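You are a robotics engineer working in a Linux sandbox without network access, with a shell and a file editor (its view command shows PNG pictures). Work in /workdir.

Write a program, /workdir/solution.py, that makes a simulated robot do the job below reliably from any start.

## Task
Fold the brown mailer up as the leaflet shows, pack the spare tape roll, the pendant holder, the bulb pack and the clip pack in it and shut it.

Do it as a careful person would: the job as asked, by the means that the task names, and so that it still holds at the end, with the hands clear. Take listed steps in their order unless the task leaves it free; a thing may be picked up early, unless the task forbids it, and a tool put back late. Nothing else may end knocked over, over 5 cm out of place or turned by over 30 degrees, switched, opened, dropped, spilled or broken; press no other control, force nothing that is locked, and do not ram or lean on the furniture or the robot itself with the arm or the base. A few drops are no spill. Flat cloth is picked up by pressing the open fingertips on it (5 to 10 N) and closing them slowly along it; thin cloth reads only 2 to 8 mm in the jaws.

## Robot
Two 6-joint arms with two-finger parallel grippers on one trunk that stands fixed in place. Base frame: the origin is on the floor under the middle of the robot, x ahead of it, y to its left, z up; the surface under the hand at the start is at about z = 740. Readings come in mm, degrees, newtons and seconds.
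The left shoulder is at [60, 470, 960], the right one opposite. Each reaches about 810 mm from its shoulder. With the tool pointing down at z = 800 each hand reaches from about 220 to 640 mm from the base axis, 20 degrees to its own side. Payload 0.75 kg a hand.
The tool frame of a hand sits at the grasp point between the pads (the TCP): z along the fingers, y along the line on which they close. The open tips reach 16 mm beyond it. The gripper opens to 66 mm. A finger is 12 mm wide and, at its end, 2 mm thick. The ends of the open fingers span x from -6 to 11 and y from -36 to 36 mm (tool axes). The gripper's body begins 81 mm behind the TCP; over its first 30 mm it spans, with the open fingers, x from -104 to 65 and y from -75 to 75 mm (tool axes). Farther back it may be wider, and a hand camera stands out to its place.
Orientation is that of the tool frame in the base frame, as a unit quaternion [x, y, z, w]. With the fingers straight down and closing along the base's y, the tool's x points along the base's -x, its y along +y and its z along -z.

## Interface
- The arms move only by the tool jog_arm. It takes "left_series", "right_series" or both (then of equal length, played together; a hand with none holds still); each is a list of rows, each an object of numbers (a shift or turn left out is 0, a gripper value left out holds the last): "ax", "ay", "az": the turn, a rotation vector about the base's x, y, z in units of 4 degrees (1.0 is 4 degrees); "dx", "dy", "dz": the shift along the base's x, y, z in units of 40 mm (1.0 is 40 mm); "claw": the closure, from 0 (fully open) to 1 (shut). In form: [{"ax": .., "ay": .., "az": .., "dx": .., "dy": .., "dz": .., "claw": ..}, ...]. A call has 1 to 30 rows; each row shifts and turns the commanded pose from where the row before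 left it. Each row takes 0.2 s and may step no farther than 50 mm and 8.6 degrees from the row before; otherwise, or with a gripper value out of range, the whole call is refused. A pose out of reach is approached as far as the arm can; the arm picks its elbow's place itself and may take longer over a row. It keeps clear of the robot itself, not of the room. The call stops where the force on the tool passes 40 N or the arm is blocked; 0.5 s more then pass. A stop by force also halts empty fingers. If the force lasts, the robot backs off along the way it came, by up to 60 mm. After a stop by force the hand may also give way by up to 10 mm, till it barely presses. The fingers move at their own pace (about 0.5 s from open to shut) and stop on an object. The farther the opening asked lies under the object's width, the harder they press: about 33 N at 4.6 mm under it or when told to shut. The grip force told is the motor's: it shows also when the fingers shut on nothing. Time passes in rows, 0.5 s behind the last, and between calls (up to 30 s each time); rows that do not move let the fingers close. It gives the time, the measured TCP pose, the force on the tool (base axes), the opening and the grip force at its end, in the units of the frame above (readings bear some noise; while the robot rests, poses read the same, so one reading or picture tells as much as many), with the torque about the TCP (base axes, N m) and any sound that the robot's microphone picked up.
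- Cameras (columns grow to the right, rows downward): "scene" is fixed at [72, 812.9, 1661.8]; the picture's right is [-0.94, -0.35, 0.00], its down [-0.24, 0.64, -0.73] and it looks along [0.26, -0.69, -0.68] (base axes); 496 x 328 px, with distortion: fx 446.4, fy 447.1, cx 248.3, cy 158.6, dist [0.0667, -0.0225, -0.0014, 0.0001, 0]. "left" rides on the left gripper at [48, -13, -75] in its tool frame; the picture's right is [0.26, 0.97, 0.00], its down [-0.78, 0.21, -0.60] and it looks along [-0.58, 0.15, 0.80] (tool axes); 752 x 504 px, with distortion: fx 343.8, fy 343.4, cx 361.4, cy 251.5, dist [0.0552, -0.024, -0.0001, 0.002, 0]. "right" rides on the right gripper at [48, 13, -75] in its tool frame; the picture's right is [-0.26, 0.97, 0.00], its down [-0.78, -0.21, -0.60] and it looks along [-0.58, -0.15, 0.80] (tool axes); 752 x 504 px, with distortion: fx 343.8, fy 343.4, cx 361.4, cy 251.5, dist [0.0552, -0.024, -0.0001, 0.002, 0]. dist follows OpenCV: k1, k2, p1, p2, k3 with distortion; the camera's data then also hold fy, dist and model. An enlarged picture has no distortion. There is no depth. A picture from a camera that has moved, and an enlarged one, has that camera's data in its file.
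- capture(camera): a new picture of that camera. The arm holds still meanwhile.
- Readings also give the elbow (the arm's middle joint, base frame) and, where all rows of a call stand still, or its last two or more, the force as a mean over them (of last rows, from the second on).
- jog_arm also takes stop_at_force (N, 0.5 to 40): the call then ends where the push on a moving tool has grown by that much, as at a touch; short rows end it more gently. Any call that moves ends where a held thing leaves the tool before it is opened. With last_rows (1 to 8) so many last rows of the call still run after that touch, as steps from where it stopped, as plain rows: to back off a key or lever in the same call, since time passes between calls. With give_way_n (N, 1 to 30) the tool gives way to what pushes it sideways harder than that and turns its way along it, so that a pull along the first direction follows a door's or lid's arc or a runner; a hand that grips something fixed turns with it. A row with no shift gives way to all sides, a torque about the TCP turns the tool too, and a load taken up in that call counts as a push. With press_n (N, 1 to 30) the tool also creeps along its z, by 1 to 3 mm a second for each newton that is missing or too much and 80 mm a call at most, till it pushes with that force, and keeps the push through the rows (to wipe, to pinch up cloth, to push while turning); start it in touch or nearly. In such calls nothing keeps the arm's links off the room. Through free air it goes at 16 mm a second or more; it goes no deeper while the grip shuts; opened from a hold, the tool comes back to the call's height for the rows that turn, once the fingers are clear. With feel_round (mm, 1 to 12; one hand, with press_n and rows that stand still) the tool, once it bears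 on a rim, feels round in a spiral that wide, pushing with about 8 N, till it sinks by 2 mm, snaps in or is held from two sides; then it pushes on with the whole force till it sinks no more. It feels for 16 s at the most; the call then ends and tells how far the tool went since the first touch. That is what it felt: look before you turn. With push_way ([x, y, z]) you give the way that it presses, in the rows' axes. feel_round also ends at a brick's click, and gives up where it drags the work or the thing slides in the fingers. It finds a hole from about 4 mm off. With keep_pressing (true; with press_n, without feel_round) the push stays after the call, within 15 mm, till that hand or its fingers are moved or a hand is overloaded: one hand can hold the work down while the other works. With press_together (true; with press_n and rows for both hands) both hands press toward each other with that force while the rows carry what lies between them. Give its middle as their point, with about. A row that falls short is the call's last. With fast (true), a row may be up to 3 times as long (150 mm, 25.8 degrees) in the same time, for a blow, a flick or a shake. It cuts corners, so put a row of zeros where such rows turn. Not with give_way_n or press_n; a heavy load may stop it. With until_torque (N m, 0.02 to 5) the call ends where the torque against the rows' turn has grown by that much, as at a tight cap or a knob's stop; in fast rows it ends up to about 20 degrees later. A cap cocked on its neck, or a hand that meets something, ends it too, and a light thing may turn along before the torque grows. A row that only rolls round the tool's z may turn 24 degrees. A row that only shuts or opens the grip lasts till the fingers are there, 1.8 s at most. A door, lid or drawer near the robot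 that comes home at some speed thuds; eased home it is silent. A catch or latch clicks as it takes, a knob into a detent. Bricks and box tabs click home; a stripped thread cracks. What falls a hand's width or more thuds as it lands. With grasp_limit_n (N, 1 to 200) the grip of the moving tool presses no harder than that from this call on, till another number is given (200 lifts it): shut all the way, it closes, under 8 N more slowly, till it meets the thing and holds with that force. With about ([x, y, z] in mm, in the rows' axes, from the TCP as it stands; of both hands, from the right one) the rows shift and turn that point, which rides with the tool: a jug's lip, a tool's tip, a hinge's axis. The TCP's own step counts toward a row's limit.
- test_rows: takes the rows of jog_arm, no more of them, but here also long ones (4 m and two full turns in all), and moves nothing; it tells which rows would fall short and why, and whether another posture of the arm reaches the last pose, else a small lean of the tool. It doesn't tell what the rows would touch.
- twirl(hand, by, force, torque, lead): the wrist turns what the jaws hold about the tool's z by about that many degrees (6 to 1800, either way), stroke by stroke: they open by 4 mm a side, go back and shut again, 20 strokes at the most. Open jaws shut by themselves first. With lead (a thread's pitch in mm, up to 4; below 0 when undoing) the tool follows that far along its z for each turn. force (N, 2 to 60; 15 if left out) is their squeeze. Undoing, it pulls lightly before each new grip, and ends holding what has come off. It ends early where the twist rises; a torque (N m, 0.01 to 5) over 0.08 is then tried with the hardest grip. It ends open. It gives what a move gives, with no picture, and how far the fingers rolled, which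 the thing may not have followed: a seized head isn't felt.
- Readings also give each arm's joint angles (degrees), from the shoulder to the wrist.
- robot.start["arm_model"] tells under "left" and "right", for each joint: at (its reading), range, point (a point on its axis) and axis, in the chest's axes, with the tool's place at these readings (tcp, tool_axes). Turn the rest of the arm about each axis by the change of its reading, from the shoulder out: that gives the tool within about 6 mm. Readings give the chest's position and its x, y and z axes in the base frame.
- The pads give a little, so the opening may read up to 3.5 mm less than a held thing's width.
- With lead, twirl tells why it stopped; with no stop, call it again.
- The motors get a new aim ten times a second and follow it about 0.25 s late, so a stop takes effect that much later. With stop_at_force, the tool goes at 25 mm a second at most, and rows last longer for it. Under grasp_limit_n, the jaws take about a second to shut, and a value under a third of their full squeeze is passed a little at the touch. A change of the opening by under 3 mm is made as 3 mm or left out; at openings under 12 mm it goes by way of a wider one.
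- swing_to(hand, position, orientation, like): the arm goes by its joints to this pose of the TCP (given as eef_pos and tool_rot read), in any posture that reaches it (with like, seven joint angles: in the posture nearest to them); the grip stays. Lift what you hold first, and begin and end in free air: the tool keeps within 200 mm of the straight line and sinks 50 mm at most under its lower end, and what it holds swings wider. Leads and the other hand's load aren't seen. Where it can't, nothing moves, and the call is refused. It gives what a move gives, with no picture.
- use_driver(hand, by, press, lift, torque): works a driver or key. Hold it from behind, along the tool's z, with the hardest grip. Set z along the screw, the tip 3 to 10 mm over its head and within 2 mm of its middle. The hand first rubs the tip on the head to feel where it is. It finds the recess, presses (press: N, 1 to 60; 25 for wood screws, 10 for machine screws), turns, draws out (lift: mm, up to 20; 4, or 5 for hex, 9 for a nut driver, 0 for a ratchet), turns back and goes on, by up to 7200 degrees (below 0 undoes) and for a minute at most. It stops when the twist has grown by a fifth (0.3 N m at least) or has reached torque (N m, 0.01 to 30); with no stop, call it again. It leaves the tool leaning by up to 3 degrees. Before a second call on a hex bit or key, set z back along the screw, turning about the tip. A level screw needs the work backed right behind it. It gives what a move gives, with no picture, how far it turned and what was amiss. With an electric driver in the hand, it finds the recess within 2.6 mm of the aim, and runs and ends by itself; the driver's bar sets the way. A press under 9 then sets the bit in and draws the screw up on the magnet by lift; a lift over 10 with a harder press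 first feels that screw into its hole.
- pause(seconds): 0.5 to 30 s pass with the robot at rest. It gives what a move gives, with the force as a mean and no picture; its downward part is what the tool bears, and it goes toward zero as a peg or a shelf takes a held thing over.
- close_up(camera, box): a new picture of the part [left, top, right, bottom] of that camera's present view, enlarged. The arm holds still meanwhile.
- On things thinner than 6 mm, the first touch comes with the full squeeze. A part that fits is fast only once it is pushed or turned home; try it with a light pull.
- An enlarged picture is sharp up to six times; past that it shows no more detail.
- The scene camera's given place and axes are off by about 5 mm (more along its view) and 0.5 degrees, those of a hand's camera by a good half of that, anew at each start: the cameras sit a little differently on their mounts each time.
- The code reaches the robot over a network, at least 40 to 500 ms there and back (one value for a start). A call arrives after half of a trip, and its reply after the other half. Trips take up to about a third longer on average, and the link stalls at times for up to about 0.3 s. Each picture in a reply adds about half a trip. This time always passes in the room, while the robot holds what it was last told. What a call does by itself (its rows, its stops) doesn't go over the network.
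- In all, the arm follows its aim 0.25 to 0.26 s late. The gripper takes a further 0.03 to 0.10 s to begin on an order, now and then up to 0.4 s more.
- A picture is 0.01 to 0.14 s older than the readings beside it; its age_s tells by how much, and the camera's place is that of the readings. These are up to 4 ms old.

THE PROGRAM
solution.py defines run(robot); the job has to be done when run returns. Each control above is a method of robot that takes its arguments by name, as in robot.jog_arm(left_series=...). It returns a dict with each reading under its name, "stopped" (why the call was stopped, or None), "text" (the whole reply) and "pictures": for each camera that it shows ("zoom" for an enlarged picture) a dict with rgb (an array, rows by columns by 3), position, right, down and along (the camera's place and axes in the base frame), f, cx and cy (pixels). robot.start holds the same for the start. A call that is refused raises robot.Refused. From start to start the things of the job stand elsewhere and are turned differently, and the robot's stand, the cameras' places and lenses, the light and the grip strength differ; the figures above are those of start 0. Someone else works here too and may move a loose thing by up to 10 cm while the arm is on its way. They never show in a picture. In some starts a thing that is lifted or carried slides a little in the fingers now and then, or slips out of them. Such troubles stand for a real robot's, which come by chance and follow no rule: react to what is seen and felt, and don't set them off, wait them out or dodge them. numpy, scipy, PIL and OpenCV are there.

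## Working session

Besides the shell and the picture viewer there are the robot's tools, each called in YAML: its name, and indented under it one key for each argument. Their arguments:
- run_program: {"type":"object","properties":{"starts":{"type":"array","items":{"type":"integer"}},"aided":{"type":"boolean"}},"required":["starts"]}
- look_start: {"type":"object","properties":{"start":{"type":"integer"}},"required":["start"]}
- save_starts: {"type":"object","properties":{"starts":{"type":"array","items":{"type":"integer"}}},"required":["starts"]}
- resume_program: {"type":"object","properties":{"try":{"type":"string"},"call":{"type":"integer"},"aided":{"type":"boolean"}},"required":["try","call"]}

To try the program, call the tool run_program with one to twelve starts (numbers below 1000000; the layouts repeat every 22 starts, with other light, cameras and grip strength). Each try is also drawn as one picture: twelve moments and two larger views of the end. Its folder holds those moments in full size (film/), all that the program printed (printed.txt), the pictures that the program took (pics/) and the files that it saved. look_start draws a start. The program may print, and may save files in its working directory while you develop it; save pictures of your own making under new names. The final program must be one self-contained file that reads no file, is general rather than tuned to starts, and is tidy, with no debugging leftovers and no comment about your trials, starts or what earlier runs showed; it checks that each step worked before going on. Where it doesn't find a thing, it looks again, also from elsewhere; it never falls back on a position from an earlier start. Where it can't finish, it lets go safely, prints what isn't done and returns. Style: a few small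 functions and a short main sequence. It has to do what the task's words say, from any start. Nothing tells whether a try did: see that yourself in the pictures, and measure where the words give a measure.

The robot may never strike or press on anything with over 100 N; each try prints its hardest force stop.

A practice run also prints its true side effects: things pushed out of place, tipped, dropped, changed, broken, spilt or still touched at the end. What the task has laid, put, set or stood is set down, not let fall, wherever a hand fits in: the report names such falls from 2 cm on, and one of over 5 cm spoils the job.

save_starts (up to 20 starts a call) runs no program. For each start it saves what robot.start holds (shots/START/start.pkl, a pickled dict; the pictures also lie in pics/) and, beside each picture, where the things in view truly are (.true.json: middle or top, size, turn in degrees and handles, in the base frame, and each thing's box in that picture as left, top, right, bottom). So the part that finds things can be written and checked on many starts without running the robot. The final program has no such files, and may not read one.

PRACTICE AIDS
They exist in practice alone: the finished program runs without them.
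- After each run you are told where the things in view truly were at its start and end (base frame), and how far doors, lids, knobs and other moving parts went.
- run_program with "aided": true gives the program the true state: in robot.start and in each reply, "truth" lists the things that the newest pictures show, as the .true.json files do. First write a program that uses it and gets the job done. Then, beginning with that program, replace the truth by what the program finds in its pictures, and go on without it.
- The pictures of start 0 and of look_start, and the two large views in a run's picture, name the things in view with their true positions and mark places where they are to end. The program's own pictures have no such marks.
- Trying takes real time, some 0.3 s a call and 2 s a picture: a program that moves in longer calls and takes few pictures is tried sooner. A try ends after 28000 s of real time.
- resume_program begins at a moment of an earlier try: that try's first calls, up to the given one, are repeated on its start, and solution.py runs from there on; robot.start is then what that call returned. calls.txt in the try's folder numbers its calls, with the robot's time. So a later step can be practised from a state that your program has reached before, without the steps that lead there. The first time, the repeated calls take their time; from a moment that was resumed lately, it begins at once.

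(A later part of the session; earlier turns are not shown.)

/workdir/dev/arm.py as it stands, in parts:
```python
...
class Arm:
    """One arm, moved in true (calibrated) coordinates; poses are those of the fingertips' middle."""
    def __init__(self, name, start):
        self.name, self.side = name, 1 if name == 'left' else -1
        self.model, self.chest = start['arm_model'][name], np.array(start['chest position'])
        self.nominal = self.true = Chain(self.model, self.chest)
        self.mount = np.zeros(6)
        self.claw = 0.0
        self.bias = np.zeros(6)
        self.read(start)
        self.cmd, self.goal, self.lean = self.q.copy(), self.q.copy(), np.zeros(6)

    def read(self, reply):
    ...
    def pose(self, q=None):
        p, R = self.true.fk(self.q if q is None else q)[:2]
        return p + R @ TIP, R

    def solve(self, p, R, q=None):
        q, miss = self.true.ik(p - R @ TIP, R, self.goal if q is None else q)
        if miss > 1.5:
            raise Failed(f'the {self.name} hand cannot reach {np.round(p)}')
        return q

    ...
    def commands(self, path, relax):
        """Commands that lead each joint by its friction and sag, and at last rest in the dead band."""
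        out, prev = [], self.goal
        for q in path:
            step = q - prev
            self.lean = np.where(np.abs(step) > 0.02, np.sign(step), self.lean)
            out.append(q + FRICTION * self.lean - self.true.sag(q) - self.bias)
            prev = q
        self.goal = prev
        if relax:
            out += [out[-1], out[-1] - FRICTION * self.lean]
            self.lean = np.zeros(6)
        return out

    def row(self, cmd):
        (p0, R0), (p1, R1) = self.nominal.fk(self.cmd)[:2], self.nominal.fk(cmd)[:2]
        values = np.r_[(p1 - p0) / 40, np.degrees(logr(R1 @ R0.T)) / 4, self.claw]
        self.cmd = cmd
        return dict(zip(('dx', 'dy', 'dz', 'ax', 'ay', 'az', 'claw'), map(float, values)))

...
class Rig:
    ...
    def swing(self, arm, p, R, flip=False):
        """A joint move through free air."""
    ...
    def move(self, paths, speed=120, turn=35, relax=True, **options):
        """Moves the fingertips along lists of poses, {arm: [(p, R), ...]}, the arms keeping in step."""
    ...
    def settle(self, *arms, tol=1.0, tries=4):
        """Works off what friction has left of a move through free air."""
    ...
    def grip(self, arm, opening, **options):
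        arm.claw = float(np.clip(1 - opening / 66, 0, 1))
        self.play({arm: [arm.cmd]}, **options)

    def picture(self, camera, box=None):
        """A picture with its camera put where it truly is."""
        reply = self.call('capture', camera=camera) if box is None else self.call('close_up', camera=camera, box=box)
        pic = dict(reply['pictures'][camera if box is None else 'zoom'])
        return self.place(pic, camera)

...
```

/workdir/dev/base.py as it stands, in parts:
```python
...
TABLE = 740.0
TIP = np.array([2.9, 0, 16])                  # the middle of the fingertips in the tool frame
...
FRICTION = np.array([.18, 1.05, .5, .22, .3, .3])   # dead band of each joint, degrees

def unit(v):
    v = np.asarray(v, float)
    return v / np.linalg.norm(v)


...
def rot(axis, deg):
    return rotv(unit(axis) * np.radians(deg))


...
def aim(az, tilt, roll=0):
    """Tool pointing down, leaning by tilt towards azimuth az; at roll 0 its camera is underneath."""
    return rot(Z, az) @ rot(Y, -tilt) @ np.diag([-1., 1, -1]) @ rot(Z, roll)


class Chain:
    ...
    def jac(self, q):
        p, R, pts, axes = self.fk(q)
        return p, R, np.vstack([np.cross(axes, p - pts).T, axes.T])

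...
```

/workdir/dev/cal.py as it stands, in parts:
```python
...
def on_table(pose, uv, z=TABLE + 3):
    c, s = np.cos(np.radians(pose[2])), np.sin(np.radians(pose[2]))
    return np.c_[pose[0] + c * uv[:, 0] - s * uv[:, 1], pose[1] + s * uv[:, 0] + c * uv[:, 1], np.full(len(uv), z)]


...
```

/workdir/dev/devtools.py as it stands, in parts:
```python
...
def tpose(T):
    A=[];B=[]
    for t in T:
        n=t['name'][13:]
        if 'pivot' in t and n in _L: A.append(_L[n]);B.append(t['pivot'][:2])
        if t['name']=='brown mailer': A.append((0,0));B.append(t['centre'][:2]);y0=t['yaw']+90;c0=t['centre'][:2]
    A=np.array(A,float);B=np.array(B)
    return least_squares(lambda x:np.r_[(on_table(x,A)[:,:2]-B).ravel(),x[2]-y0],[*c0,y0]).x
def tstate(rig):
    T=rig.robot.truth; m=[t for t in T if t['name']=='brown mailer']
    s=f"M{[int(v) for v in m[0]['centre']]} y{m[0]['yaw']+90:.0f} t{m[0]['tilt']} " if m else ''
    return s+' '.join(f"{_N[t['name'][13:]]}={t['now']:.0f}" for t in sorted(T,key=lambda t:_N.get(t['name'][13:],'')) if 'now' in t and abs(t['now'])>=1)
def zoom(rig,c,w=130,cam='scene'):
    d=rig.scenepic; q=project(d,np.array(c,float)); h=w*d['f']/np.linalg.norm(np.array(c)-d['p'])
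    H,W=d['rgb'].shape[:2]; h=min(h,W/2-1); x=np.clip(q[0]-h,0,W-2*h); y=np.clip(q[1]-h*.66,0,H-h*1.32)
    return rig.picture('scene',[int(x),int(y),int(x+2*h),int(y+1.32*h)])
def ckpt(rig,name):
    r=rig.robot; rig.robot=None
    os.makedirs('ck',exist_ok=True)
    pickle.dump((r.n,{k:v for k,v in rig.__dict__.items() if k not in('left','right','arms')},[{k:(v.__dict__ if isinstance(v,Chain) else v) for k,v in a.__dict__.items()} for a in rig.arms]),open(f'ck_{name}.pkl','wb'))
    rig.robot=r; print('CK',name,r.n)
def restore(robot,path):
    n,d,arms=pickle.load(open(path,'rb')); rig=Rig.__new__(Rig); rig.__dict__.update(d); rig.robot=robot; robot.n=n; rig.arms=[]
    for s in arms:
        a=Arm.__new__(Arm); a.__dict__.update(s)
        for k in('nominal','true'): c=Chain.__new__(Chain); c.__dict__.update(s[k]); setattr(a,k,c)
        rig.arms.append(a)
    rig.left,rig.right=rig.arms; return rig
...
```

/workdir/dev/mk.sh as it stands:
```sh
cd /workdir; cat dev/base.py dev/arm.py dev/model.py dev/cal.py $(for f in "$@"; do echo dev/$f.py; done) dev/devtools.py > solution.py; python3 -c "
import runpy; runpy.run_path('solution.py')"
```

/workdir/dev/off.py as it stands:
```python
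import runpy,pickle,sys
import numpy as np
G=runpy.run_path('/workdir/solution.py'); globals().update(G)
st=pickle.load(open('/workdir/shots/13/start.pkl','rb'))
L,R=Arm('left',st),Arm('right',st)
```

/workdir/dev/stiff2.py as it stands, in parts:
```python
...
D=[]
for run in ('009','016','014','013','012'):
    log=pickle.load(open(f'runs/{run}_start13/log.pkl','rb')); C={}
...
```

resume_program:
  try: "009_start13"
  call: 33
  aided: true

```text
start 13: the program ran to its end; ended at 120 s after 58 calls; force stops 0; side effects: none; picture: runs/018_start13/film.png
truly, at the start (base frame, mm): brown mailer middle [342.0, -2.0, 741.0], turned -79.0 degrees; spare tape roll middle [335.0, 346.0, 748.0], turned 62.0 degrees; brown mailer inside top [346.0, -1.0, 743.0], turned -79.0 degrees; pendant holder middle [542.0, 233.0, 756.0], turned -69.0 degrees; bulb pack middle [413.0, -310.0, 755.0], turned -80.0 degrees; clip pack middle [509.0, -315.0, 751.0], turned -84.0 degrees; brown mailer right outer wall middle [366.0, -122.0, 741.0], turned to -0.0 degrees (shut 90.0, open 0.0); brown mailer right front ear middle [282.0, -131.0, 741.0], turned to -0.0 degrees (shut 90.0, open 0.0); brown mailer right wall top middle [372.0, -154.0, 741.0], turned to 0.0 degrees (shut 90.0, open 0.0); brown mailer right inner wall middle [378.0, -185.0, 741.0], turned to 0.0 degrees (shut 90.0, open 0.0); brown mailer right back ear middle [447.0, -98.0, 741.0], turned to 0.0 degrees (shut 90.0, open 0.0); brown mailer front wall middle [259.0, -18.0, 741.0], turned to 0.0 degrees (shut 90.0, open 0.0); brown mailer back wall middle [427.0, 14.0, 741.0], turned to -0.0 degrees (shut 90.0, open 0.0); brown mailer right lid wing middle [529.0, -71.0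, 741.0], turned to 0.0 degrees (shut 90.0, open 0.0); brown mailer left front ear middle [238.0, 95.0, 741.0], turned to -0.0 degrees (shut 90.0, open 0.0); brown mailer left outer wall middle [319.0, 118.0, 741.0], turned to -0.0 degrees (shut 90.0, open 0.0)
truly, at the end (base frame, mm): brown mailer middle [344.0, -11.0, 742.0], turned -78.0 degrees; spare tape roll middle [335.0, 346.0, 748.0], turned 62.0 degrees; pendant holder middle [542.0, 233.0, 756.0], turned -69.0 degrees; bulb pack middle [413.0, -310.0, 755.0], turned -80.0 degrees; clip pack middle [509.0, -315.0, 751.0], turned -84.0 degrees; brown mailer left inner wall middle [307.0, 167.0, 758.0], turned to 35.2 degrees (shut 90.0, open 0.0); brown mailer left wall top middle [313.0, 141.0, 742.0], turned to -0.1 degrees (shut 90.0, open 0.0); brown mailer left outer wall middle [319.0, 109.0, 742.0], turned to 0.0 degrees (shut 90.0, open 0.0); brown mailer left back ear middle [403.0, 118.0, 742.0], turned to -0.1 degrees (shut 90.0, open 0.0); brown mailer left lid wing middle [490.0, 124.0, 742.0], turned to 0.2 degrees (shut 90.0, open 0.0); brown mailer back wall middle [428.0, 6.0, 742.0], turned to -0.3 degrees (shut 90.0, open 0.0); brown mailer lid middle [510.0, 23.0, 742.0], turned to -0.1 degrees (shut 90.0, open 0.0); brown mailer tuck flap middle [588.0, 39.0, 742.0], turned to 0.2 degrees (shut 90.0, open 0.0); brown mailer right outer wall middle [368.0, -131.0, 742.0], turned to 0.2 degrees (shut 90.0, open 0.0); brown mailer right back ear middle [449.0, -107.0, 742.0], turned to 0.2 degrees (shut 90.0, open 0.0); brown mailer right lid wing middle [531.0, -78.0, 742.0], turned to 0.6 degrees (shut 90.0, open 0.0)
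truly, parts that move: brown mailer right outer wall turns from 90 (shut) to 0 (open) degrees: -0 at the start, -0 to 0.2 on the way, 0.2 at the end; brown mailer right front ear turns from 90 (shut) to 0 (open) degrees: -0 at the start, -0 to -0 on the way, -0 at the end; brown mailer right wall top turns from 90 (shut) to 0 (open) degrees: 0 at the start, 0 to 0 on the way, 0 at the end; brown mailer right inner wall turns from 90 (shut) to 0 (open) degrees: 0 at the start, 0 to 0 on the way, 0 at the end; brown mailer right back ear turns from 90 (shut) to 0 (open) degrees: 0 at the start, 0 to 0.2 on the way, 0.2 at the end; brown mailer front wall turns from 90 (shut) to 0 (open) degrees: 0 at the start, 0 to 0.4 on the way, 0.4 at the end; brown mailer back wall turns from 90 (shut) to 0 (open) degrees: -0 at the start, -0.3 to -0 on the way, -0.3 at the end; brown mailer right lid wing turns from 90 (shut) to 0 (open) degrees: 0 at the start, 0 to 0.6 on the way, 0.6 at the end
-- -1.8 -7 6
38 65.0 [  0.6 150.1   1.9] [  0.7 215.1  -0.6] [-6.2  7.8 17.5] M[343, -4, 742] y11 t0 
40 62.3 [  0.9 149.9   2.1] [  1.2 212.1  -0.7] [-4.1  4.5 17.3] M[343, -4, 742] y11 t0 
42 62.3 [  1.1 149.8   2.1] [  1.3 212.   -0.7] [-4.9  5.9 17.7] M[343, -4, 742] y11 t0 
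44 61.9 [  1.  149.2   2.3] [  1.3 210.3  12.2] [-6.1  7.4 14.9] M[344, -4, 742] y11 t0 innerL=6 topL=6
46 61.0 [  1.  148.9   2.8] [  1.3 202.3  32.3] [-3.9  5.3 12.3] M[344, -4, 742] y11 t0 innerL=18 topL=16
49 57.6 [  1.5 149.9   3.4] [  1.4 187.7  46.8] [-4.8  6.9  8. ] M[344, -5, 741] y11 t0 innerL=40 topL=14
52 65.5 [  0.4 150.5  62.7] [  0.5 216.   62.6] [ 0.9 -0.4 -1.5] M[343, -4, 742] y11 t0 innerL=15 topL=1
-- -1.8 -7 12
59 64.8 [  0.3 149.4   2.1] [  0.5 214.1  -0.8] [-3.3  4.5 14.6] M[343, -5, 742] y11 t0 innerL=15 topL=1
61 61.0 [  0.1 150.4   2.1] [  0.3 211.3  -0.8] [-2.1  2.7 15.1] M[343, -4, 742] y11 t0 innerL=15 topL=1
63 59.3 [  0.3 151.    1.9] [  0.5 210.3  -0.8] [-2.8  3.1 18.2] M[343, -4, 742] y11 t0 innerL=15 topL=1
65 55.1 [  1.  154.3   2.3] [  0.9 208.6  11.3] [-6.4  5.9 14.8] M[343, -4, 742] y11 t0 innerL=28 topL=2
67 49.6 [  1.1 157.    4.3] [  1.  200.1  28.7] [-5.1  6.  11.8] M[344, -5, 742] y11 t0 innerL=42 topL=7
70 40.7 [  1.  157.8  11.7] [  1.  184.3  42.6] [-4.5  7.7 13.8] M[344, -6, 742] y11 t0 innerL=71 topL=3
73 65.9 [ -1.1 150.4  63.8] [ -1.1 216.3  63.7] [-0.6  0.6 -0.7] M[343, -7, 742] y11 t0 innerL=32
-- -2.6 -10 9
77 65.9 [  0.2 150.9   2.1] [  0.3 216.7  -0.9] [-11.3  15.2  27.3] M[343, -7, 742] y11 t0 innerL=32
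79 65.7 [  0.4 151.1   2. ] [  0.3 216.7  -0.9] [-9.8 12.6 29.6] M[343, -7, 742] y11 t0 innerL=32
81 65.5 [  0.4 151.4   2.2] [  0.3 216.8  -0.8] [-8.9 12.4 32.4] M[343, -7, 742] y11 t0 innerL=32
83 53.4 [  2.2 149.4   2.5] [  2.3 202.1  10.8] [-6.3  5.3 15.8] M[345, -10, 742] y11 t0 innerL=38
85 46.2 [  2.2 153.9   3.3] [  2.  194.3  25.8] [-3.8  4.6  8.6] M[346, -11, 742] y11 t0 innerL=57 topL=1
88 40.3 [  1.8 153.6   9. ] [  1.7 180.1  39.3] [-2.8  5.   7.9] M[346, -11, 742] y11 t0 innerL=76 topL=5
91 65.9 [  0.  150.   62.9] [  0.1 215.9  63. ] [ 0.1 -0.3 -1.4] M[344, -11, 742] y12 t0 innerL=35
```

```bash
cd /workdir
cat > dev/exp6.py <<'EOF'
def main(robot):
    rig=restore(robot,'/workdir/runs/009_start13/ck_cal.pkl'); pose=rig.pose
    L,R=rig.arms
    P=lambda u,v,z: on_table(pose,np.array([[u,v]],float),TABLE+z)[0]
    M=lambda p: rot(Z,-pose[2])@(p-P(0,0,0))
    def f(a,dz,ua=-50.5,w=33):
        Rl=rot(rot(Z,pose[2])@Y,a)@aim(pose[2]+90,0,0)
        return P(ua,45,3+dz)+Rl[:,1]*w,Rl
    def rep(z=True):
        rig.picture('left'); p,Rl=L.pose(); h=L.opening/2*Rl[:,1]
        print(robot.n,L.opening,M(p-h),M(p+h),L.force,tstate(rig))
        if z: zoom(rig,P(-40,0,30),150)
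    rig.swing(L,*f(0,60)); a0,dz,lim=-1.8,-7,6
    rig.move({L:[f(a0,6)]}); rig.settle(L,tol=.6)
    rig.move({L:[f(a0,dz)]},speed=40,relax=False); rep(0)
    rig.grip(L,60,grasp_limit_n=lim)
    rig.grip(L,0,grasp_limit_n=lim); rep(0)
    w=L.opening/2; ua=-114.5+L.opening
    for a in (25,50):
        rig.move({L:[f(a,dz-2,ua,w)]},turn=30,relax=False); rep(0)
    rig.grip(L,66,grasp_limit_n=200)
    rig.move({L:[f(30,60),f(0,80)]}); rep(1); pose[:]=tpose(robot.truth)
    ckpt(rig,'front')
    rig.grip(R,0); Rr=aim(90+pose[2],35,0)
    rig.swing(R,P(35,-50,60),Rr); rig.move({R:[(P(35,-50,-12),Rr)]},speed=60)
    rig.grip(L,0); Rl=aim(pose[2]-60,35,-120)
    g=lambda a,r:(P(-56.5-r*np.cos(np.radians(a))-3*np.sin(np.radians(a)),60,1.5+r*np.sin(np.radians(a))-3*np.cos(np.radians(a))),Rl)
    rig.swing(L,P(-135,60,80),Rl); rig.move({L:[(P(-125,60,8),Rl),g(20,45)]}); rep(1)
    last=20
    for top in (90,115,140,165):
        rig.move({L:[g(a,45) for a in np.arange(last,top+1,5)]},speed=60,relax=False); rep(top>130)
        rig.move({L:[g(a,45) for a in np.arange(top,top-75,-5)]},speed=60,relax=False); rep(0); last=top-70
EOF
sh dev/mk.sh exp6
```

```text
(no output)
```

resume_program:
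  try: "009_start13"
  call: 33
  aided: true

```text
start 13: the program ran to its end; ended at 123 s after 45 calls; force stops 0; side effects: spares is still touched; picture: runs/019_start13/film.png
truly, at the start (base frame, mm): brown mailer middle [342.0, -2.0, 741.0], turned -79.0 degrees; spare tape roll middle [335.0, 346.0, 748.0], turned 62.0 degrees; brown mailer inside top [346.0, -1.0, 743.0], turned -79.0 degrees; pendant holder middle [542.0, 233.0, 756.0], turned -69.0 degrees; bulb pack middle [413.0, -310.0, 755.0], turned -80.0 degrees; clip pack middle [509.0, -315.0, 751.0], turned -84.0 degrees; brown mailer right outer wall middle [366.0, -122.0, 741.0], turned to -0.0 degrees (shut 90.0, open 0.0); brown mailer right front ear middle [282.0, -131.0, 741.0], turned to -0.0 degrees (shut 90.0, open 0.0); brown mailer right wall top middle [372.0, -154.0, 741.0], turned to 0.0 degrees (shut 90.0, open 0.0); brown mailer right inner wall middle [378.0, -185.0, 741.0], turned to 0.0 degrees (shut 90.0, open 0.0); brown mailer right back ear middle [447.0, -98.0, 741.0], turned to 0.0 degrees (shut 90.0, open 0.0); brown mailer front wall middle [259.0, -18.0, 741.0], turned to 0.0 degrees (shut 90.0, open 0.0); brown mailer back wall middle [427.0, 14.0, 741.0], turned to -0.0 degrees (shut 90.0, open 0.0); brown mailer right lid wing middle [529.0, -71.0, 741.0], turned to 0.0 degrees (shut 90.0, open 0.0); brown mailer left front ear middle [238.0, 95.0, 741.0], turned to -0.0 degrees (shut 90.0, open 0.0); brown mailer left outer wall middle [319.0, 118.0, 741.0], turned to -0.0 degrees (shut 90.0, open 0.0)
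truly, at the end (base frame, mm): brown mailer middle [391.0, 21.0, 741.0], turned -77.0 degrees; spare tape roll middle [335.0, 346.0, 748.0], turned 62.0 degrees; brown mailer inside top [395.0, 22.0, 743.0], turned -77.0 degrees; pendant holder middle [542.0, 233.0, 756.0], turned -69.0 degrees; bulb pack middle [413.0, -310.0, 755.0], turned -80.0 degrees; clip pack middle [509.0, -315.0, 751.0], turned -84.0 degrees; brown mailer back wall middle [475.0, 40.0, 741.0], turned to -0.0 degrees (shut 90.0, open 0.0); brown mailer right back ear middle [499.0, -73.0, 742.0], turned to 0.6 degrees (shut 90.0, open 0.0); brown mailer right outer wall middle [418.0, -99.0, 742.0], turned to 0.0 degrees (shut 90.0, open 0.0); brown mailer right wall top middle [425.0, -130.0, 742.0], turned to 0.1 degrees (shut 90.0, open 0.0); brown mailer left front ear middle [284.0, 115.0, 742.0], turned to 0.1 degrees (shut 90.0, open 0.0); brown mailer front wall middle [308.0, 2.0, 742.0], turned to 0.1 degrees (shut 90.0, open 0.0); brown mailer right front ear middle [334.0, -109.0, 742.0], turned to 1.1 degrees (shut 90.0, open 0.0); brown mailer right inner wall middle [432.0, -161.0, 742.0], turned to 0.1 degrees (shut 90.0, open 0.0); brown mailer right lid wing middle [580.0, -42.0, 742.0], turned to 0.5 degrees (shut 90.0, open 0.0); brown mailer lid middle [557.0, 58.0, 742.0], turned to 0.1 degrees (shut 90.0, open 0.0)
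truly, parts that move: brown mailer right outer wall turns from 90 (shut) to 0 (open) degrees: -0 at the start, -0 to -0 on the way, 0 at the end; brown mailer right front ear turns from 90 (shut) to 0 (open) degrees: -0 at the start, -0 to 1.2 on the way, 1.1 at the end; brown mailer right wall top turns from 90 (shut) to 0 (open) degrees: 0 at the start, 0 to 0.1 on the way, 0.1 at the end; brown mailer right inner wall turns from 90 (shut) to 0 (open) degrees: 0 at the start, 0 to 0.1 on the way, 0.1 at the end; brown mailer right back ear turns from 90 (shut) to 0 (open) degrees: 0 at the start, 0 to 0.7 on the way, 0.6 at the end; brown mailer front wall turns from 90 (shut) to 0 (open) degrees: 0 at the start, 0 to 0.1 on the way, 0.1 at the end; brown mailer back wall turns from 90 (shut) to 0 (open) degrees: -0 at the start, -0 to -0 on the way, -0 at the end; brown mailer right lid wing turns from 90 (shut) to 0 (open) degrees: 0 at the start, 0 to 0.5 on the way, 0.5 at the end
  ! 40 left hand out of reach, approached as far as the arm can: row 1 (row 1: the arm would meet the robot's body; short by 4.0 mm and 0.0 degrees)
41 65.9 [-50.   42.8   8.6] [-115.8   42.8    6.3] [-0.2  0.7  2.7] M[342, -2, 741] y11 t0 
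44 0.0 [-82.9  42.2   6.3] [-82.9  42.2   6.3] [-0.6  0.6  1.6] M[342, -2, 741] y11 t0 
46 0.0 [-113.8   43.     7.2] [-113.8   43.     7.2] [-5.   5.9  2. ] M[342, -2, 741] y11 t0 
48 0.0 [-113.8   43.1    7.3] [-113.8   43.1    7.3] [-5.4  5.3  3.3] M[342, -2, 741] y11 t0 
51 65.7 [-50.5  43.6  93. ] [-116.2   43.7   93.2] [ 1.7 -3.6 -0.4] M[389, 17, 742] y13 t0 fearR=1
CK front 52
  ! 58 left hand out of reach, approached as far as the arm can: row 1 (row 1: the arm would meet the robot's body; short by 6.0 mm and 0.0 degrees)
59 0.0 [-133.8   60.3   67.4] [-133.8   60.3   67.4] [-0.3 -0.8  2.1] M[391, 21, 741] y13 t0 fearR=1
  ! 61 left hand out of reach, approached as far as the arm can: row 13 (row 13: joint 6 at its end (1 is at the shoulder); short by 5.0 mm and 1.0 degrees)
62 0.0 [-104.4   63.3   86.9] [-104.4   63.3   86.9] [ 0.6 -2.  -3. ] M[391, 21, 741] y13 t0 fearR=1
64 0.0 [-143.    61.3   71.4] [-143.    61.3   71.4] [ 0.6 -1.2  2. ] M[391, 21, 741] y13 t0 fearR=1
66 0.0 [-85.2  60.6  99.2] [-85.2  60.6  99.2] [-2.3  3.7  2.2] M[391, 21, 741] y13 t0 fearR=1
68 0.0 [-134.6   61.3   87.5] [-134.6   61.3   87.5] [ 1.7 -1.3  2.2] M[391, 21, 741] y13 t0 fearR=1
70 0.0 [-68.8  60.6  88.8] [-68.8  60.6  88.8] [-2.3  2.6  2.5] M[391, 21, 741] y13 t0 fearR=1
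73 0.0 [-119.8   61.2   99. ] [-119.8   61.2   99. ] [-0.1 -0.6  1.8] M[391, 21, 741] y13 t0 fearR=1
75 0.0 [-57.2  60.8  73.6] [-57.2  60.8  73.6] [-1.7  3.7  3. ] M[391, 21, 741] y13 t0 fearR=1
78 0.0 [-99.   60.4 102.9] [-99.   60.4 102.9] [ 1.8 -6.1 -3.3] M[391, 21, 741] y13 t0 fearR=1
```

```bash
cd /workdir && cat > dev/exp6.py <<'EOF'
def main(robot):
    rig=restore(robot,'/workdir/runs/009_start13/ck_cal.pkl'); pose=rig.pose
    L,R=rig.arms
    P=lambda u,v,z: on_table(pose,np.array([[u,v]],float),TABLE+z)[0]
    M=lambda p: rot(Z,-pose[2])@(p-P(0,0,0))
    def f(a,dz,va=68,w=33):
        Rl=rot(rot(Z,pose[2])@X,a)@aim(pose[2],0,0)
        return P(180,va,3+dz)+Rl[:,1]*w,Rl
    def rep(z=True):
        rig.picture('left'); p,Rl=L.pose(); h=L.opening/2*Rl[:,1]
        print(robot.n,L.opening,M(p-h),M(p+h),L.force,tstate(rig))
        if z: zoom(rig,P(170,80,30),150)
    rig.swing(L,*f(0,60)); a0,dz,lim=-1.8,-10,6
    rig.move({L:[f(a0,6)]}); rig.settle(L,tol=.6)
    rig.move({L:[f(a0,dz)]},speed=40,relax=False); rep(0)
    rig.grip(L,60,grasp_limit_n=lim)
    rig.grip(L,0,grasp_limit_n=lim); rep(0)
    w=L.opening/2; ua=132-L.opening
    for a in (25,50):
        rig.move({L:[f(a,dz-2,ua,w)]},turn=30,relax=False); rep(0)
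    rig.grip(L,66,grasp_limit_n=200)
    rig.move({L:[f(30,60),f(0,80)]}); rep(1); pose[:]=tpose(robot.truth)
    ckpt(rig,'wing')
    rig.grip(R,0); Rr=aim(70+pose[2],25,0)
    rig.swing(R,P(130,-50,60),Rr); rig.move({R:[(P(130,-50,-12),Rr)]},speed=60)
    rig.grip(L,0); Rl=aim(pose[2]-80,45,-90)
    g=lambda a,r:(P(180,82.1+r*np.cos(np.radians(a))+3*np.sin(np.radians(a)),1.5+r*np.sin(np.radians(a))-3*np.cos(np.radians(a))),Rl)
    rig.swing(L,P(180,150,80),Rl); rig.move({L:[(P(180,140,6),Rl),(P(180,126,5),Rl),g(20,38)]}); rep(1)
    last=20
    for top in (90,115,140,165):
        rig.move({L:[g(a,38) for a in np.arange(last,top+1,5)]},speed=60,relax=False); rep(top>130)
        rig.move({L:[g(a,38) for a in np.arange(top,top-80,-5)]},speed=60,relax=False); rep(0); last=top-75
EOF
sh dev/mk.sh exp6
```

```text
(no output)
```

resume_program:
  try: "009_start13"
  call: 33
  aided: true

```text
start 13: the program ran to its end; ended at 64 s after 10 calls; force stops 0; side effects: spares lid is still touched; spares left dust is still touched; picture: runs/020_start13/film.png
truly, at the start (base frame, mm): brown mailer middle [342.0, -2.0, 741.0], turned -79.0 degrees; spare tape roll middle [335.0, 346.0, 748.0], turned 62.0 degrees; brown mailer inside top [346.0, -1.0, 743.0], turned -79.0 degrees; pendant holder middle [542.0, 233.0, 756.0], turned -69.0 degrees; bulb pack middle [413.0, -310.0, 755.0], turned -80.0 degrees; clip pack middle [509.0, -315.0, 751.0], turned -84.0 degrees; brown mailer right outer wall middle [366.0, -122.0, 741.0], turned to -0.0 degrees (shut 90.0, open 0.0); brown mailer right front ear middle [282.0, -131.0, 741.0], turned to -0.0 degrees (shut 90.0, open 0.0); brown mailer right wall top middle [372.0, -154.0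, 741.0], turned to 0.0 degrees (shut 90.0, open 0.0); brown mailer right inner wall middle [378.0, -185.0, 741.0], turned to 0.0 degrees (shut 90.0, open 0.0); brown mailer right back ear middle [447.0, -98.0, 741.0], turned to 0.0 degrees (shut 90.0, open 0.0); brown mailer front wall middle [259.0, -18.0, 741.0], turned to 0.0 degrees (shut 90.0, open 0.0); brown mailer back wall middle [427.0, 14.0, 741.0], turned to -0.0 degrees (shut 90.0, open 0.0); brown mailer right lid wing middle [529.0, -71.0, 741.0], turned to 0.0 degrees (shut 90.0, open 0.0); brown mailer left front ear middle [238.0, 95.0, 741.0], turned to -0.0 degrees (shut 90.0, open 0.0); brown mailer left outer wall middle [319.0, 118.0, 741.0], turned to -0.0 degrees (shut 90.0, open 0.0)
truly, at the end (base frame, mm): brown mailer middle [344.0, -3.0, 742.0], turned -80.0 degrees; spare tape roll middle [335.0, 346.0, 748.0], turned 62.0 degrees; pendant holder middle [542.0, 233.0, 756.0], turned -69.0 degrees; bulb pack middle [413.0, -310.0, 755.0], turned -80.0 degrees; clip pack middle [509.0, -315.0, 751.0], turned -84.0 degrees; brown mailer left lid wing middle [495.0, 127.0, 742.0], turned to 0.2 degrees (shut 90.0, open 0.0); brown mailer left back ear middle [408.0, 124.0, 742.0], turned to 0.0 degrees (shut 90.0, open 0.0); brown mailer lid middle [511.0, 25.0, 741.0], turned to 0.0 degrees (shut 90.0, open 0.0); brown mailer tuck flap middle [590.0, 39.0, 742.0], turned to 0.0 degrees (shut 90.0, open 0.0); brown mailer back wall middle [429.0, 11.0, 742.0], turned to -0.0 degrees (shut 90.0, open 0.0); brown mailer left outer wall middle [324.0, 118.0, 742.0], turned to 0.0 degrees (shut 90.0, open 0.0); brown mailer left wall top middle [318.0, 150.0, 742.0], turned to 0.0 degrees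 (shut 90.0, open 0.0); brown mailer left inner wall middle [313.0, 181.0, 742.0], turned to 0.0 degrees (shut 90.0, open 0.0); brown mailer right lid wing middle [529.0, -76.0, 742.0], turned to 0.0 degrees (shut 90.0, open 0.0); brown mailer right back ear middle [446.0, -102.0, 742.0], turned to 0.0 degrees (shut 90.0, open 0.0); leaflet middle [766.0, 1.0, 873.0], turned -82.0 degrees
truly, parts that move: brown mailer right outer wall turns from 90 (shut) to 0 (open) degrees: -0 at the start, -0 to -0 on the way, -0 at the end; brown mailer right front ear turns from 90 (shut) to 0 (open) degrees: -0 at the start, -0 to -0 on the way, -0 at the end; brown mailer right wall top turns from 90 (shut) to 0 (open) degrees: 0 at the start, 0 to 0 on the way, 0 at the end; brown mailer right inner wall turns from 90 (shut) to 0 (open) degrees: 0 at the start, 0 to 0 on the way, 0 at the end; brown mailer right back ear turns from 90 (shut) to 0 (open) degrees: 0 at the start, 0 to 0 on the way, 0 at the end; brown mailer front wall turns from 90 (shut) to 0 (open) degrees: 0 at the start, 0 to 0 on the way, 0 at the end; brown mailer back wall turns from 90 (shut) to 0 (open) degrees: -0 at the start, -0 to -0 on the way, -0 at the end; brown mailer right lid wing turns from 90 (shut) to 0 (open) degrees: 0 at the start, 0 to 0 on the way, 0 at the end
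40 65.9 [182.1  64.6   2.8] [182.5 130.5  -0.2] [-9.5  7.   7.4] M[344, -2, 741] y11 t0 
43 54.7 [185.   69.2   2.6] [185.4 123.8  -0.1] [-3.5  3.3  8.3] M[344, -3, 742] y10 t0 
Traceback (most recent call last):
  File "solution.py", line 523, in run
    try: main(dev)
         ~~~~^^^^^
  File "solution.py", line 457, in main
    rig.move({L:[f(a,dz-2,ua,w)]},turn=30,relax=False); rep(0)
    ~~~~~~~~^^^^^^^^^^^^^^^^^^^^^^^^^^^^^^^^^^^^^^^^^^
  File "solution.py", line 234, in move
    lines = {arm: arm.line(poses, speed, turn) for arm, poses in paths.items()}
                  ~~~~~~~~^^^^^^^^^^^^^^^^^^^^
  File "solution.py", line 156, in line
    q = self.solve(p0 + (p - p0) * t, rotv(w * t) @ R0, q)
  File "solution.py", line 146, in solve
    raise Failed(f'the {self.name} hand cannot reach {np.round(p)}')
<run_path>.Failed: the left hand cannot reach [500. 132. 738.]
```

```bash
cd /workdir && sed -i 's/P(180,/P(80,/g; s/va=68/va=79/; s/ua=132-/ua=142.3-/; s/82.1+r/90+r/; s/P(80,150,80)/P(80,160,80)/; s/P(80,140,6)/P(80,150,6)/; s/P(80,126,5)/P(80,134,5)/; s/P(130,-50/P(40,-50/g; s/P(170,80,30)/P(80,80,30)/; s/-1.8,-10,6/-1.8,-8,6/; s/(25,50)/(25,45)/' dev/exp6.py && sh dev/mk.sh exp6
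```

```text
(no output)
```

resume_program:
  try: "009_start13"
  call: 33
  aided: true

```text
start 13: the program ran to its end; ended at 67 s after 13 calls; force stops 0; side effects: none; picture: runs/021_start13/film.png
truly, at the start (base frame, mm): brown mailer middle [342.0, -2.0, 741.0], turned -79.0 degrees; spare tape roll middle [335.0, 346.0, 748.0], turned 62.0 degrees; brown mailer inside top [346.0, -1.0, 743.0], turned -79.0 degrees; pendant holder middle [542.0, 233.0, 756.0], turned -69.0 degrees; bulb pack middle [413.0, -310.0, 755.0], turned -80.0 degrees; clip pack middle [509.0, -315.0, 751.0], turned -84.0 degrees; brown mailer right outer wall middle [366.0, -122.0, 741.0], turned to -0.0 degrees (shut 90.0, open 0.0); brown mailer right front ear middle [282.0, -131.0, 741.0], turned to -0.0 degrees (shut 90.0, open 0.0); brown mailer right wall top middle [372.0, -154.0, 741.0], turned to 0.0 degrees (shut 90.0, open 0.0); brown mailer right inner wall middle [378.0, -185.0, 741.0], turned to 0.0 degrees (shut 90.0, open 0.0); brown mailer right back ear middle [447.0, -98.0, 741.0], turned to 0.0 degrees (shut 90.0, open 0.0); brown mailer front wall middle [259.0, -18.0, 741.0], turned to 0.0 degrees (shut 90.0, open 0.0); brown mailer back wall middle [427.0, 14.0, 741.0], turned to -0.0 degrees (shut 90.0, open 0.0); brown mailer right lid wing middle [529.0, -71.0, 741.0], turned to 0.0 degrees (shut 90.0, open 0.0); brown mailer left front ear middle [238.0, 95.0, 741.0], turned to -0.0 degrees (shut 90.0, open 0.0); brown mailer left outer wall middle [319.0, 118.0, 741.0], turned to -0.0 degrees (shut 90.0, open 0.0)
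truly, at the end (base frame, mm): brown mailer middle [343.0, -1.0, 742.0], turned -79.0 degrees; spare tape roll middle [335.0, 346.0, 748.0], turned 62.0 degrees; pendant holder middle [542.0, 233.0, 756.0], turned -69.0 degrees; bulb pack middle [413.0, -310.0, 755.0], turned -80.0 degrees; clip pack middle [509.0, -315.0, 751.0], turned -84.0 degrees; brown mailer left back ear middle [403.0, 128.0, 742.0], turned to 0.0 degrees (shut 90.0, open 0.0); brown mailer left outer wall middle [319.0, 119.0, 742.0], turned to 0.0 degrees (shut 90.0, open 0.0); brown mailer left lid wing middle [490.0, 134.0, 742.0], turned to 0.0 degrees (shut 90.0, open 0.0); brown mailer back wall middle [427.0, 16.0, 742.0], turned to -0.0 degrees (shut 90.0, open 0.0); brown mailer left wall top middle [313.0, 151.0, 742.0], turned to -0.0 degrees (shut 90.0, open 0.0); brown mailer left inner wall middle [307.0, 182.0, 742.0], turned to -0.0 degrees (shut 90.0, open 0.0); brown mailer lid middle [510.0, 33.0, 741.0], turned to 0.0 degrees (shut 90.0, open 0.0); brown mailer tuck flap middle [588.0, 48.0, 741.0], turned to -0.0 degrees (shut 90.0, open 0.0); brown mailer right back ear middle [448.0, -97.0, 742.0], turned to 0.0 degrees (shut 90.0, open 0.0); brown mailer right lid wing middle [531.0, -68.0, 742.0], turned to 0.0 degrees (shut 90.0, open 0.0); brown mailer right outer wall middle [367.0, -121.0, 742.0], turned to 0.0 degrees (shut 90.0, open 0.0)
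truly, parts that move: brown mailer right outer wall turns from 90 (shut) to 0 (open) degrees: -0 at the start, -0 to -0 on the way, 0 at the end; brown mailer right front ear turns from 90 (shut) to 0 (open) degrees: -0 at the start, -0 to -0 on the way, -0 at the end; brown mailer right wall top turns from 90 (shut) to 0 (open) degrees: 0 at the start, 0 to 0 on the way, 0 at the end; brown mailer right inner wall turns from 90 (shut) to 0 (open) degrees: 0 at the start, 0 to 0 on the way, 0 at the end; brown mailer right back ear turns from 90 (shut) to 0 (open) degrees: 0 at the start, 0 to 0 on the way, 0 at the end; brown mailer front wall turns from 90 (shut) to 0 (open) degrees: 0 at the start, 0 to 0 on the way, -0 at the end; brown mailer back wall turns from 90 (shut) to 0 (open) degrees: -0 at the start, -0 to -0 on the way, -0 at the end; brown mailer right lid wing turns from 90 (shut) to 0 (open) degrees: 0 at the start, 0 to 0 on the way, 0 at the end
41 65.5 [80.3 77.5  2.3] [ 80.8 143.   -0.3] [-5.8  6.  10.8] M[343, -2, 742] y11 t0 
44 63.1 [81.4 76.9  2.6] [ 82.  140.   -0.2] [-3.6  3.3 10.7] M[343, -3, 742] y11 t0 
46 41.2 [81.  86.3  3.7] [ 80.8 123.8  20.8] [-3.4  4.5  2.8] M[343, -1, 742] y11 t0 
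Traceback (most recent call last):
  File "solution.py", line 523, in run
    try: main(dev)
         ~~~~^^^^^
  File "solution.py", line 457, in main
    rig.move({L:[f(a,dz-2,ua,w)]},turn=30,relax=False); rep(0)
    ~~~~~~~~^^^^^^^^^^^^^^^^^^^^^^^^^^^^^^^^^^^^^^^^^^
  File "solution.py", line 234, in move
    lines = {arm: arm.line(poses, speed, turn) for arm, poses in paths.items()}
                  ~~~~~~~~^^^^^^^^^^^^^^^^^^^^
  File "solution.py", line 156, in line
    q = self.solve(p0 + (p - p0) * t, rotv(w * t) @ R0, q)
  File "solution.py", line 146, in solve
    raise Failed(f'the {self.name} hand cannot reach {np.round(p)}')
<run_path>.Failed: the left hand cannot reach [401. 116. 751.]
```

```bash
cd /workdir && sed -i "s/('009','016','014','013','012')/('009','016','018','020','021','014')/" dev/stiff2.py && cat > /tmp/a.py <<'EOF'
exec(open('/workdir/dev/stiff2.py').read().split('T,E,S=')[0])
big=[d for d in D if np.linalg.norm(d[4][:3])>12]
K=np.array([43,265,227,10.4,37,10.4])
for d in big[::2]:
    tau=K*np.radians(d[1]+d[2]); print(d[1]+d[2],'|',-np.linalg.solve(d[3].T,tau),'|',d[4])
EOF
python3 /tmp/a.py
```

```text
[-0.11  1.9  -0.54  0.22 -0.31 -0.18] | [-19.19  19.8   23.29  -0.93  -3.15   1.87] | [-5.    5.2  10.1   0.09  0.17 -0.13]
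[-0.1   2.56 -0.12  0.25 -0.51 -0.5 ] | [-17.95  18.61  30.79   0.26  -2.73   1.74] | [-6.8   7.7  18.1   0.13  0.22 -0.13]
[ 0.01  2.61 -0.37 -0.38 -0.31 -0.05] | [-24.65 -23.8   29.27   1.08  -4.07  -2.55] | [-6.6  -8.1  16.6  -0.14  0.13  0.13]
[ 0.01  2.32 -0.6   0.4  -1.47 -0.7 ] | [-19.96  21.95  31.33  -3.3   -3.54   0.23] | [-11.8   13.4   31.8    1.11   0.54   0.13]
[-0.08  1.88  0.02  0.29 -0.67 -0.29] | [-11.17  12.22  24.32  -1.9   -2.04   0.09] | [-6.2   7.8  17.5  -0.3   0.1  -0.14]
[ 0.02  1.83  0.12 -0.2  -0.38  0.29] | [-9.66 11.22 23.15 -2.01 -1.64 -0.01] | [-4.9   5.9  17.7  -0.01  0.11 -0.04]
[ 0.11  2.17 -0.37 -0.29  0.23  0.72] | [-19.46  29.19  21.35  -7.33  -3.69  -1.49] | [-3.9   5.3  12.3  -0.47 -0.03 -0.05]
[-0.03  1.88  0.01 -0.13 -0.48  0.15] | [-11.21  12.83  23.86  -2.25  -1.96   0.02] | [-3.3   4.5  14.6  -0.14  0.09 -0.04]
[-0.18  1.87 -0.    0.06 -0.18 -0.15] | [-11.82  12.91  23.24  -2.32  -2.28   0.08] | [-2.8   3.1  18.2  -0.22  0.18 -0.03]
[ 0.05  1.9  -0.17 -0.08 -0.29  0.2 ] | [-14.9   22.04  19.3   -5.56  -2.8   -1.07] | [-5.1   6.   11.8  -0.27  0.04  0.  ]
[ 0.04  1.78  0.2   0.2  -1.11  0.62] | [-11.11  18.01  18.46  -4.43  -1.61  -1.12] | [ 0.9   0.8  17.2  -0.18  0.31  0.07]
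[ 0.04  2.32 -0.34  0.21 -1.77 -0.32] | [-16.63  18.92  31.41  -2.65  -2.65   0.14] | [-9.8  12.6  29.6   1.11  0.42  0.  ]
[-0.05  2.19  0.09 -0.   -0.25  0.08] | [-12.92  16.59  24.1   -3.96  -2.55  -0.37] | [-6.3   5.3  15.8  -0.47 -0.08  0.01]
[-0.04  1.93 -0.35 -0.08 -0.35  0.06] | [-36.84  27.53  16.72  -5.29  -7.13   0.14] | [-9.5   7.    7.4   0.15  0.16  0.  ]
[-0.03  1.9  -0.07 -0.1  -0.57  0.13] | [-16.95  16.81  19.11  -3.04  -3.08   0.04] | [-5.8   6.   10.8  -0.1   0.1  -0.06]
```

```bash
cd /workdir && cat > /tmp/a.py <<'EOF'
exec(open('/workdir/dev/stiff2.py').read().split('T,E,S=')[0])
print(len(D))
def rob(A,b):
    w=np.ones(len(b))
    for _ in range(20):
        s=np.linalg.lstsq(A*w[:,None],b*w,rcond=None)[0]; r=b-A@s; w=1/np.sqrt(1+(r/(1.5*np.median(np.abs(r))))**2)
    return s,r
for lam in (0,0.01,0.03,0.06,.1):
  for wt in (1,0.3,.1):
    A=[];b=[]
    for _,e,sag,J,W in D:
        w=np.r_[1,1,1,wt,wt,wt]; Jm=J*w[:,None]
        M=-np.linalg.solve(Jm@Jm.T+lam**2*np.eye(6),Jm)*(w*[1,1,1,8,8,8])[:,None]
        A.append(np.c_[M*np.radians(e),(M*np.radians(sag))[:,1:5]]);b.append(W*[1,1,1,8,8,8])
    A=np.array(A);b=np.array(b)
    s,r=rob(A[:,:3].reshape(-1,10),b[:,:3].ravel()); print(lam,wt,np.median(np.abs(r)),s[:6],s[6:]/s[1:5])
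    if lam==0:break
EOF
python3 /tmp/a.py
```

```text
129
0 1 0.9854635799107658 [ 34.61  75.77  64.95 -43.01 -29.82  16.25] [ 0.81  0.68  2.17 -9.81]
0.01 1 0.9810913656268796 [ 34.68  76.1   65.23 -43.41 -29.85  16.32] [ 0.81  0.68  2.17 -9.73]
0.01 0.3 0.9820153744951486 [ 34.74  76.22  65.34 -43.98 -29.92  16.28] [ 0.81  0.68  2.18 -9.72]
0.01 0.1 1.020722235306938 [ 35.21  77.7   65.89 -49.09 -30.16  16.03] [ 0.81  0.67  2.23 -9.79]
0.03 1 0.9775229975049577 [ 35.38  78.02  68.04 -46.07 -30.42  16.56] [ 0.81  0.66  2.22 -8.82]
0.03 0.3 0.9937697261421659 [ 35.96  79.41  68.72 -51.06 -30.79  16.18] [ 0.81  0.65  2.29 -8.85]
0.03 0.1 1.0788411765973094 [  34.59   96.58   63.41 -105.03   -5.43   11.26] [  0.86   0.65   2.08 -54.8 ]
0.06 1 1.0236181394577564 [ 38.22  85.92  77.47 -54.69 -32.39  17.44] [ 0.81  0.62  2.42 -6.56]
0.06 0.3 1.0488595115146602 [ 39.43  92.79  76.84 -75.32 -27.97  15.02] [ 0.83  0.61  2.55 -7.8 ]
0.06 0.1 1.091178762336871 [ -4.22 129.09  69.97 -46.78 252.7   34.03] [ 0.86  0.63 -1.44  1.05]
0.1 1 1.1076342964429315 [ 40.86 106.48  92.22 -75.76 -27.79  18.78] [ 0.84  0.6   2.61 -3.33]
0.1 0.3 1.120039205698746 [  22.09  130.19   75.74 -162.33   62.13   12.2 ] [0.9  0.67 2.22 2.37]
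0.1 0.1 1.0265938992485832 [ 27.7  126.36 166.79  48.88 339.48  88.12] [0.82 0.67 1.44 2.05]
```

```bash
cd /workdir && python3 - <<'EOF'
s=open('dev/arm.py').read()
s=s.replace("""        self.bias = np.zeros(6)
        self.read(start)""","""        self.bias, self.push = np.zeros(6), np.zeros(3)
        self.read(start)""")
s=s.replace("""            out.append(q + FRICTION * self.lean - self.true.sag(q) - self.bias)
""","""            out.append(q + FRICTION * self.lean - self.true.sag(q) + self.strain(q))
""")
s=s.replace("""    def row(self, cmd):""","""    def strain(self, q):
        \"\"\"How far the commands must lead for the fingertips to exert the force self.push.\"\"\"
        p, R, J = self.true.jac(q)
        return np.degrees(J.T @ np.r_[self.push, np.cross(R @ TIP, self.push)] / 1000 / STIFFNESS)

    def row(self, cmd):""")
open('dev/arm.py','w').write(s)
s=open('dev/base.py').read()
s=s.replace("\n\n\ndef unit","\nSTIFFNESS = np.array([43, 265, 227, 10.4, 37, 10.4])  # of each joint, N m a radian\n\n\ndef unit",1)
open('dev/base.py','w').write(s)
s=open('dev/devtools.py').read()
s=s.replace("a=Arm.__new__(Arm); a.__dict__.update(s)","a=Arm.__new__(Arm); a.push=np.zeros(3); a.__dict__.update(s)")
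open('dev/devtools.py','w').write(s)
EOF
cat > dev/exp6.py <<'EOF'
def main(robot):
    rig=restore(robot,'/workdir/runs/009_start13/ck_cal.pkl'); pose=rig.pose
    L,R=rig.arms
    P=lambda u,v,z: on_table(pose,np.array([[u,v]],float),TABLE+z)[0]
    M=lambda p: rot(Z,-pose[2])@(p-P(0,0,0))
    def f(a,dz,va=79,w=33):
        Rl=rot(rot(Z,pose[2])@X,a)@aim(pose[2],0,0)
        return P(80,va,3+dz)+Rl[:,1]*w,Rl
    def rep(z=True,a=L):
        rig.picture('left'); p,Rl=a.pose(); h=a.opening/2*Rl[:,1]
        print(robot.n,a.opening,M(p-h),M(p+h),a.force,tstate(rig))
        if z: zoom(rig,P(80,80,30),150)
    rig.swing(L,*f(0,60)); a0,lim=-1.8,4
    rig.move({L:[f(a0,6)]}); rig.settle(L,tol=.6)
    rig.move({L:[f(a0,-1)]},speed=40,relax=False); rep(0)
    L.push=np.array([0,0,-14.]); rig.move({L:[f(a0,-2)]},speed=40,relax=False); rep(0)
    rig.grip(L,60,grasp_limit_n=6)
    rig.grip(L,0,grasp_limit_n=lim); rep(0)
    w=L.opening/2; ua=142.3-L.opening
    for a in (15,32):
        rig.move({L:[f(a,-2,ua,w)]},turn=30,relax=False); rep(0)
    L.push=np.zeros(3); rig.grip(L,66,grasp_limit_n=200)
    rig.move({L:[f(20,60),f(0,80)]}); rep(1); pose[:]=tpose(robot.truth)
    ckpt(rig,'ear')
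    rig.grip(R,0); Rr=aim(70+pose[2],25,0)
    rig.swing(R,P(40,-50,60),Rr); rig.move({R:[(P(40,-50,4),Rr)]},speed=60,relax=False); rep(0,R)
    R.push=np.array([0,0,-8.]); rig.move({R:[(P(40,-50,3),Rr)]},speed=60,relax=False); rep(0,R)
    rig.grip(L,0); Rl=aim(pose[2]-80,45,-90)
    g=lambda a,r:(P(80,90+r*np.cos(np.radians(a))+3*np.sin(np.radians(a)),1.5+r*np.sin(np.radians(a))-3*np.cos(np.radians(a))),Rl)
    rig.swing(L,P(80,160,80),Rl); rig.move({L:[(P(80,150,4),Rl)]}); rig.settle(L); rig.move({L:[(P(80,134,4),Rl),g(20,38)]}); rep(1)
    last=20
    for top in (90,115,140,165):
        rig.move({L:[g(a,38) for a in np.arange(last,top+1,5)]},speed=60,relax=False); rep(top>130)
        rig.move({L:[g(a,38) for a in np.arange(top,top-80,-5)]},speed=60,relax=False); rep(0); last=top-75
EOF
sh dev/mk.sh exp6
```

```text
(no output)
```

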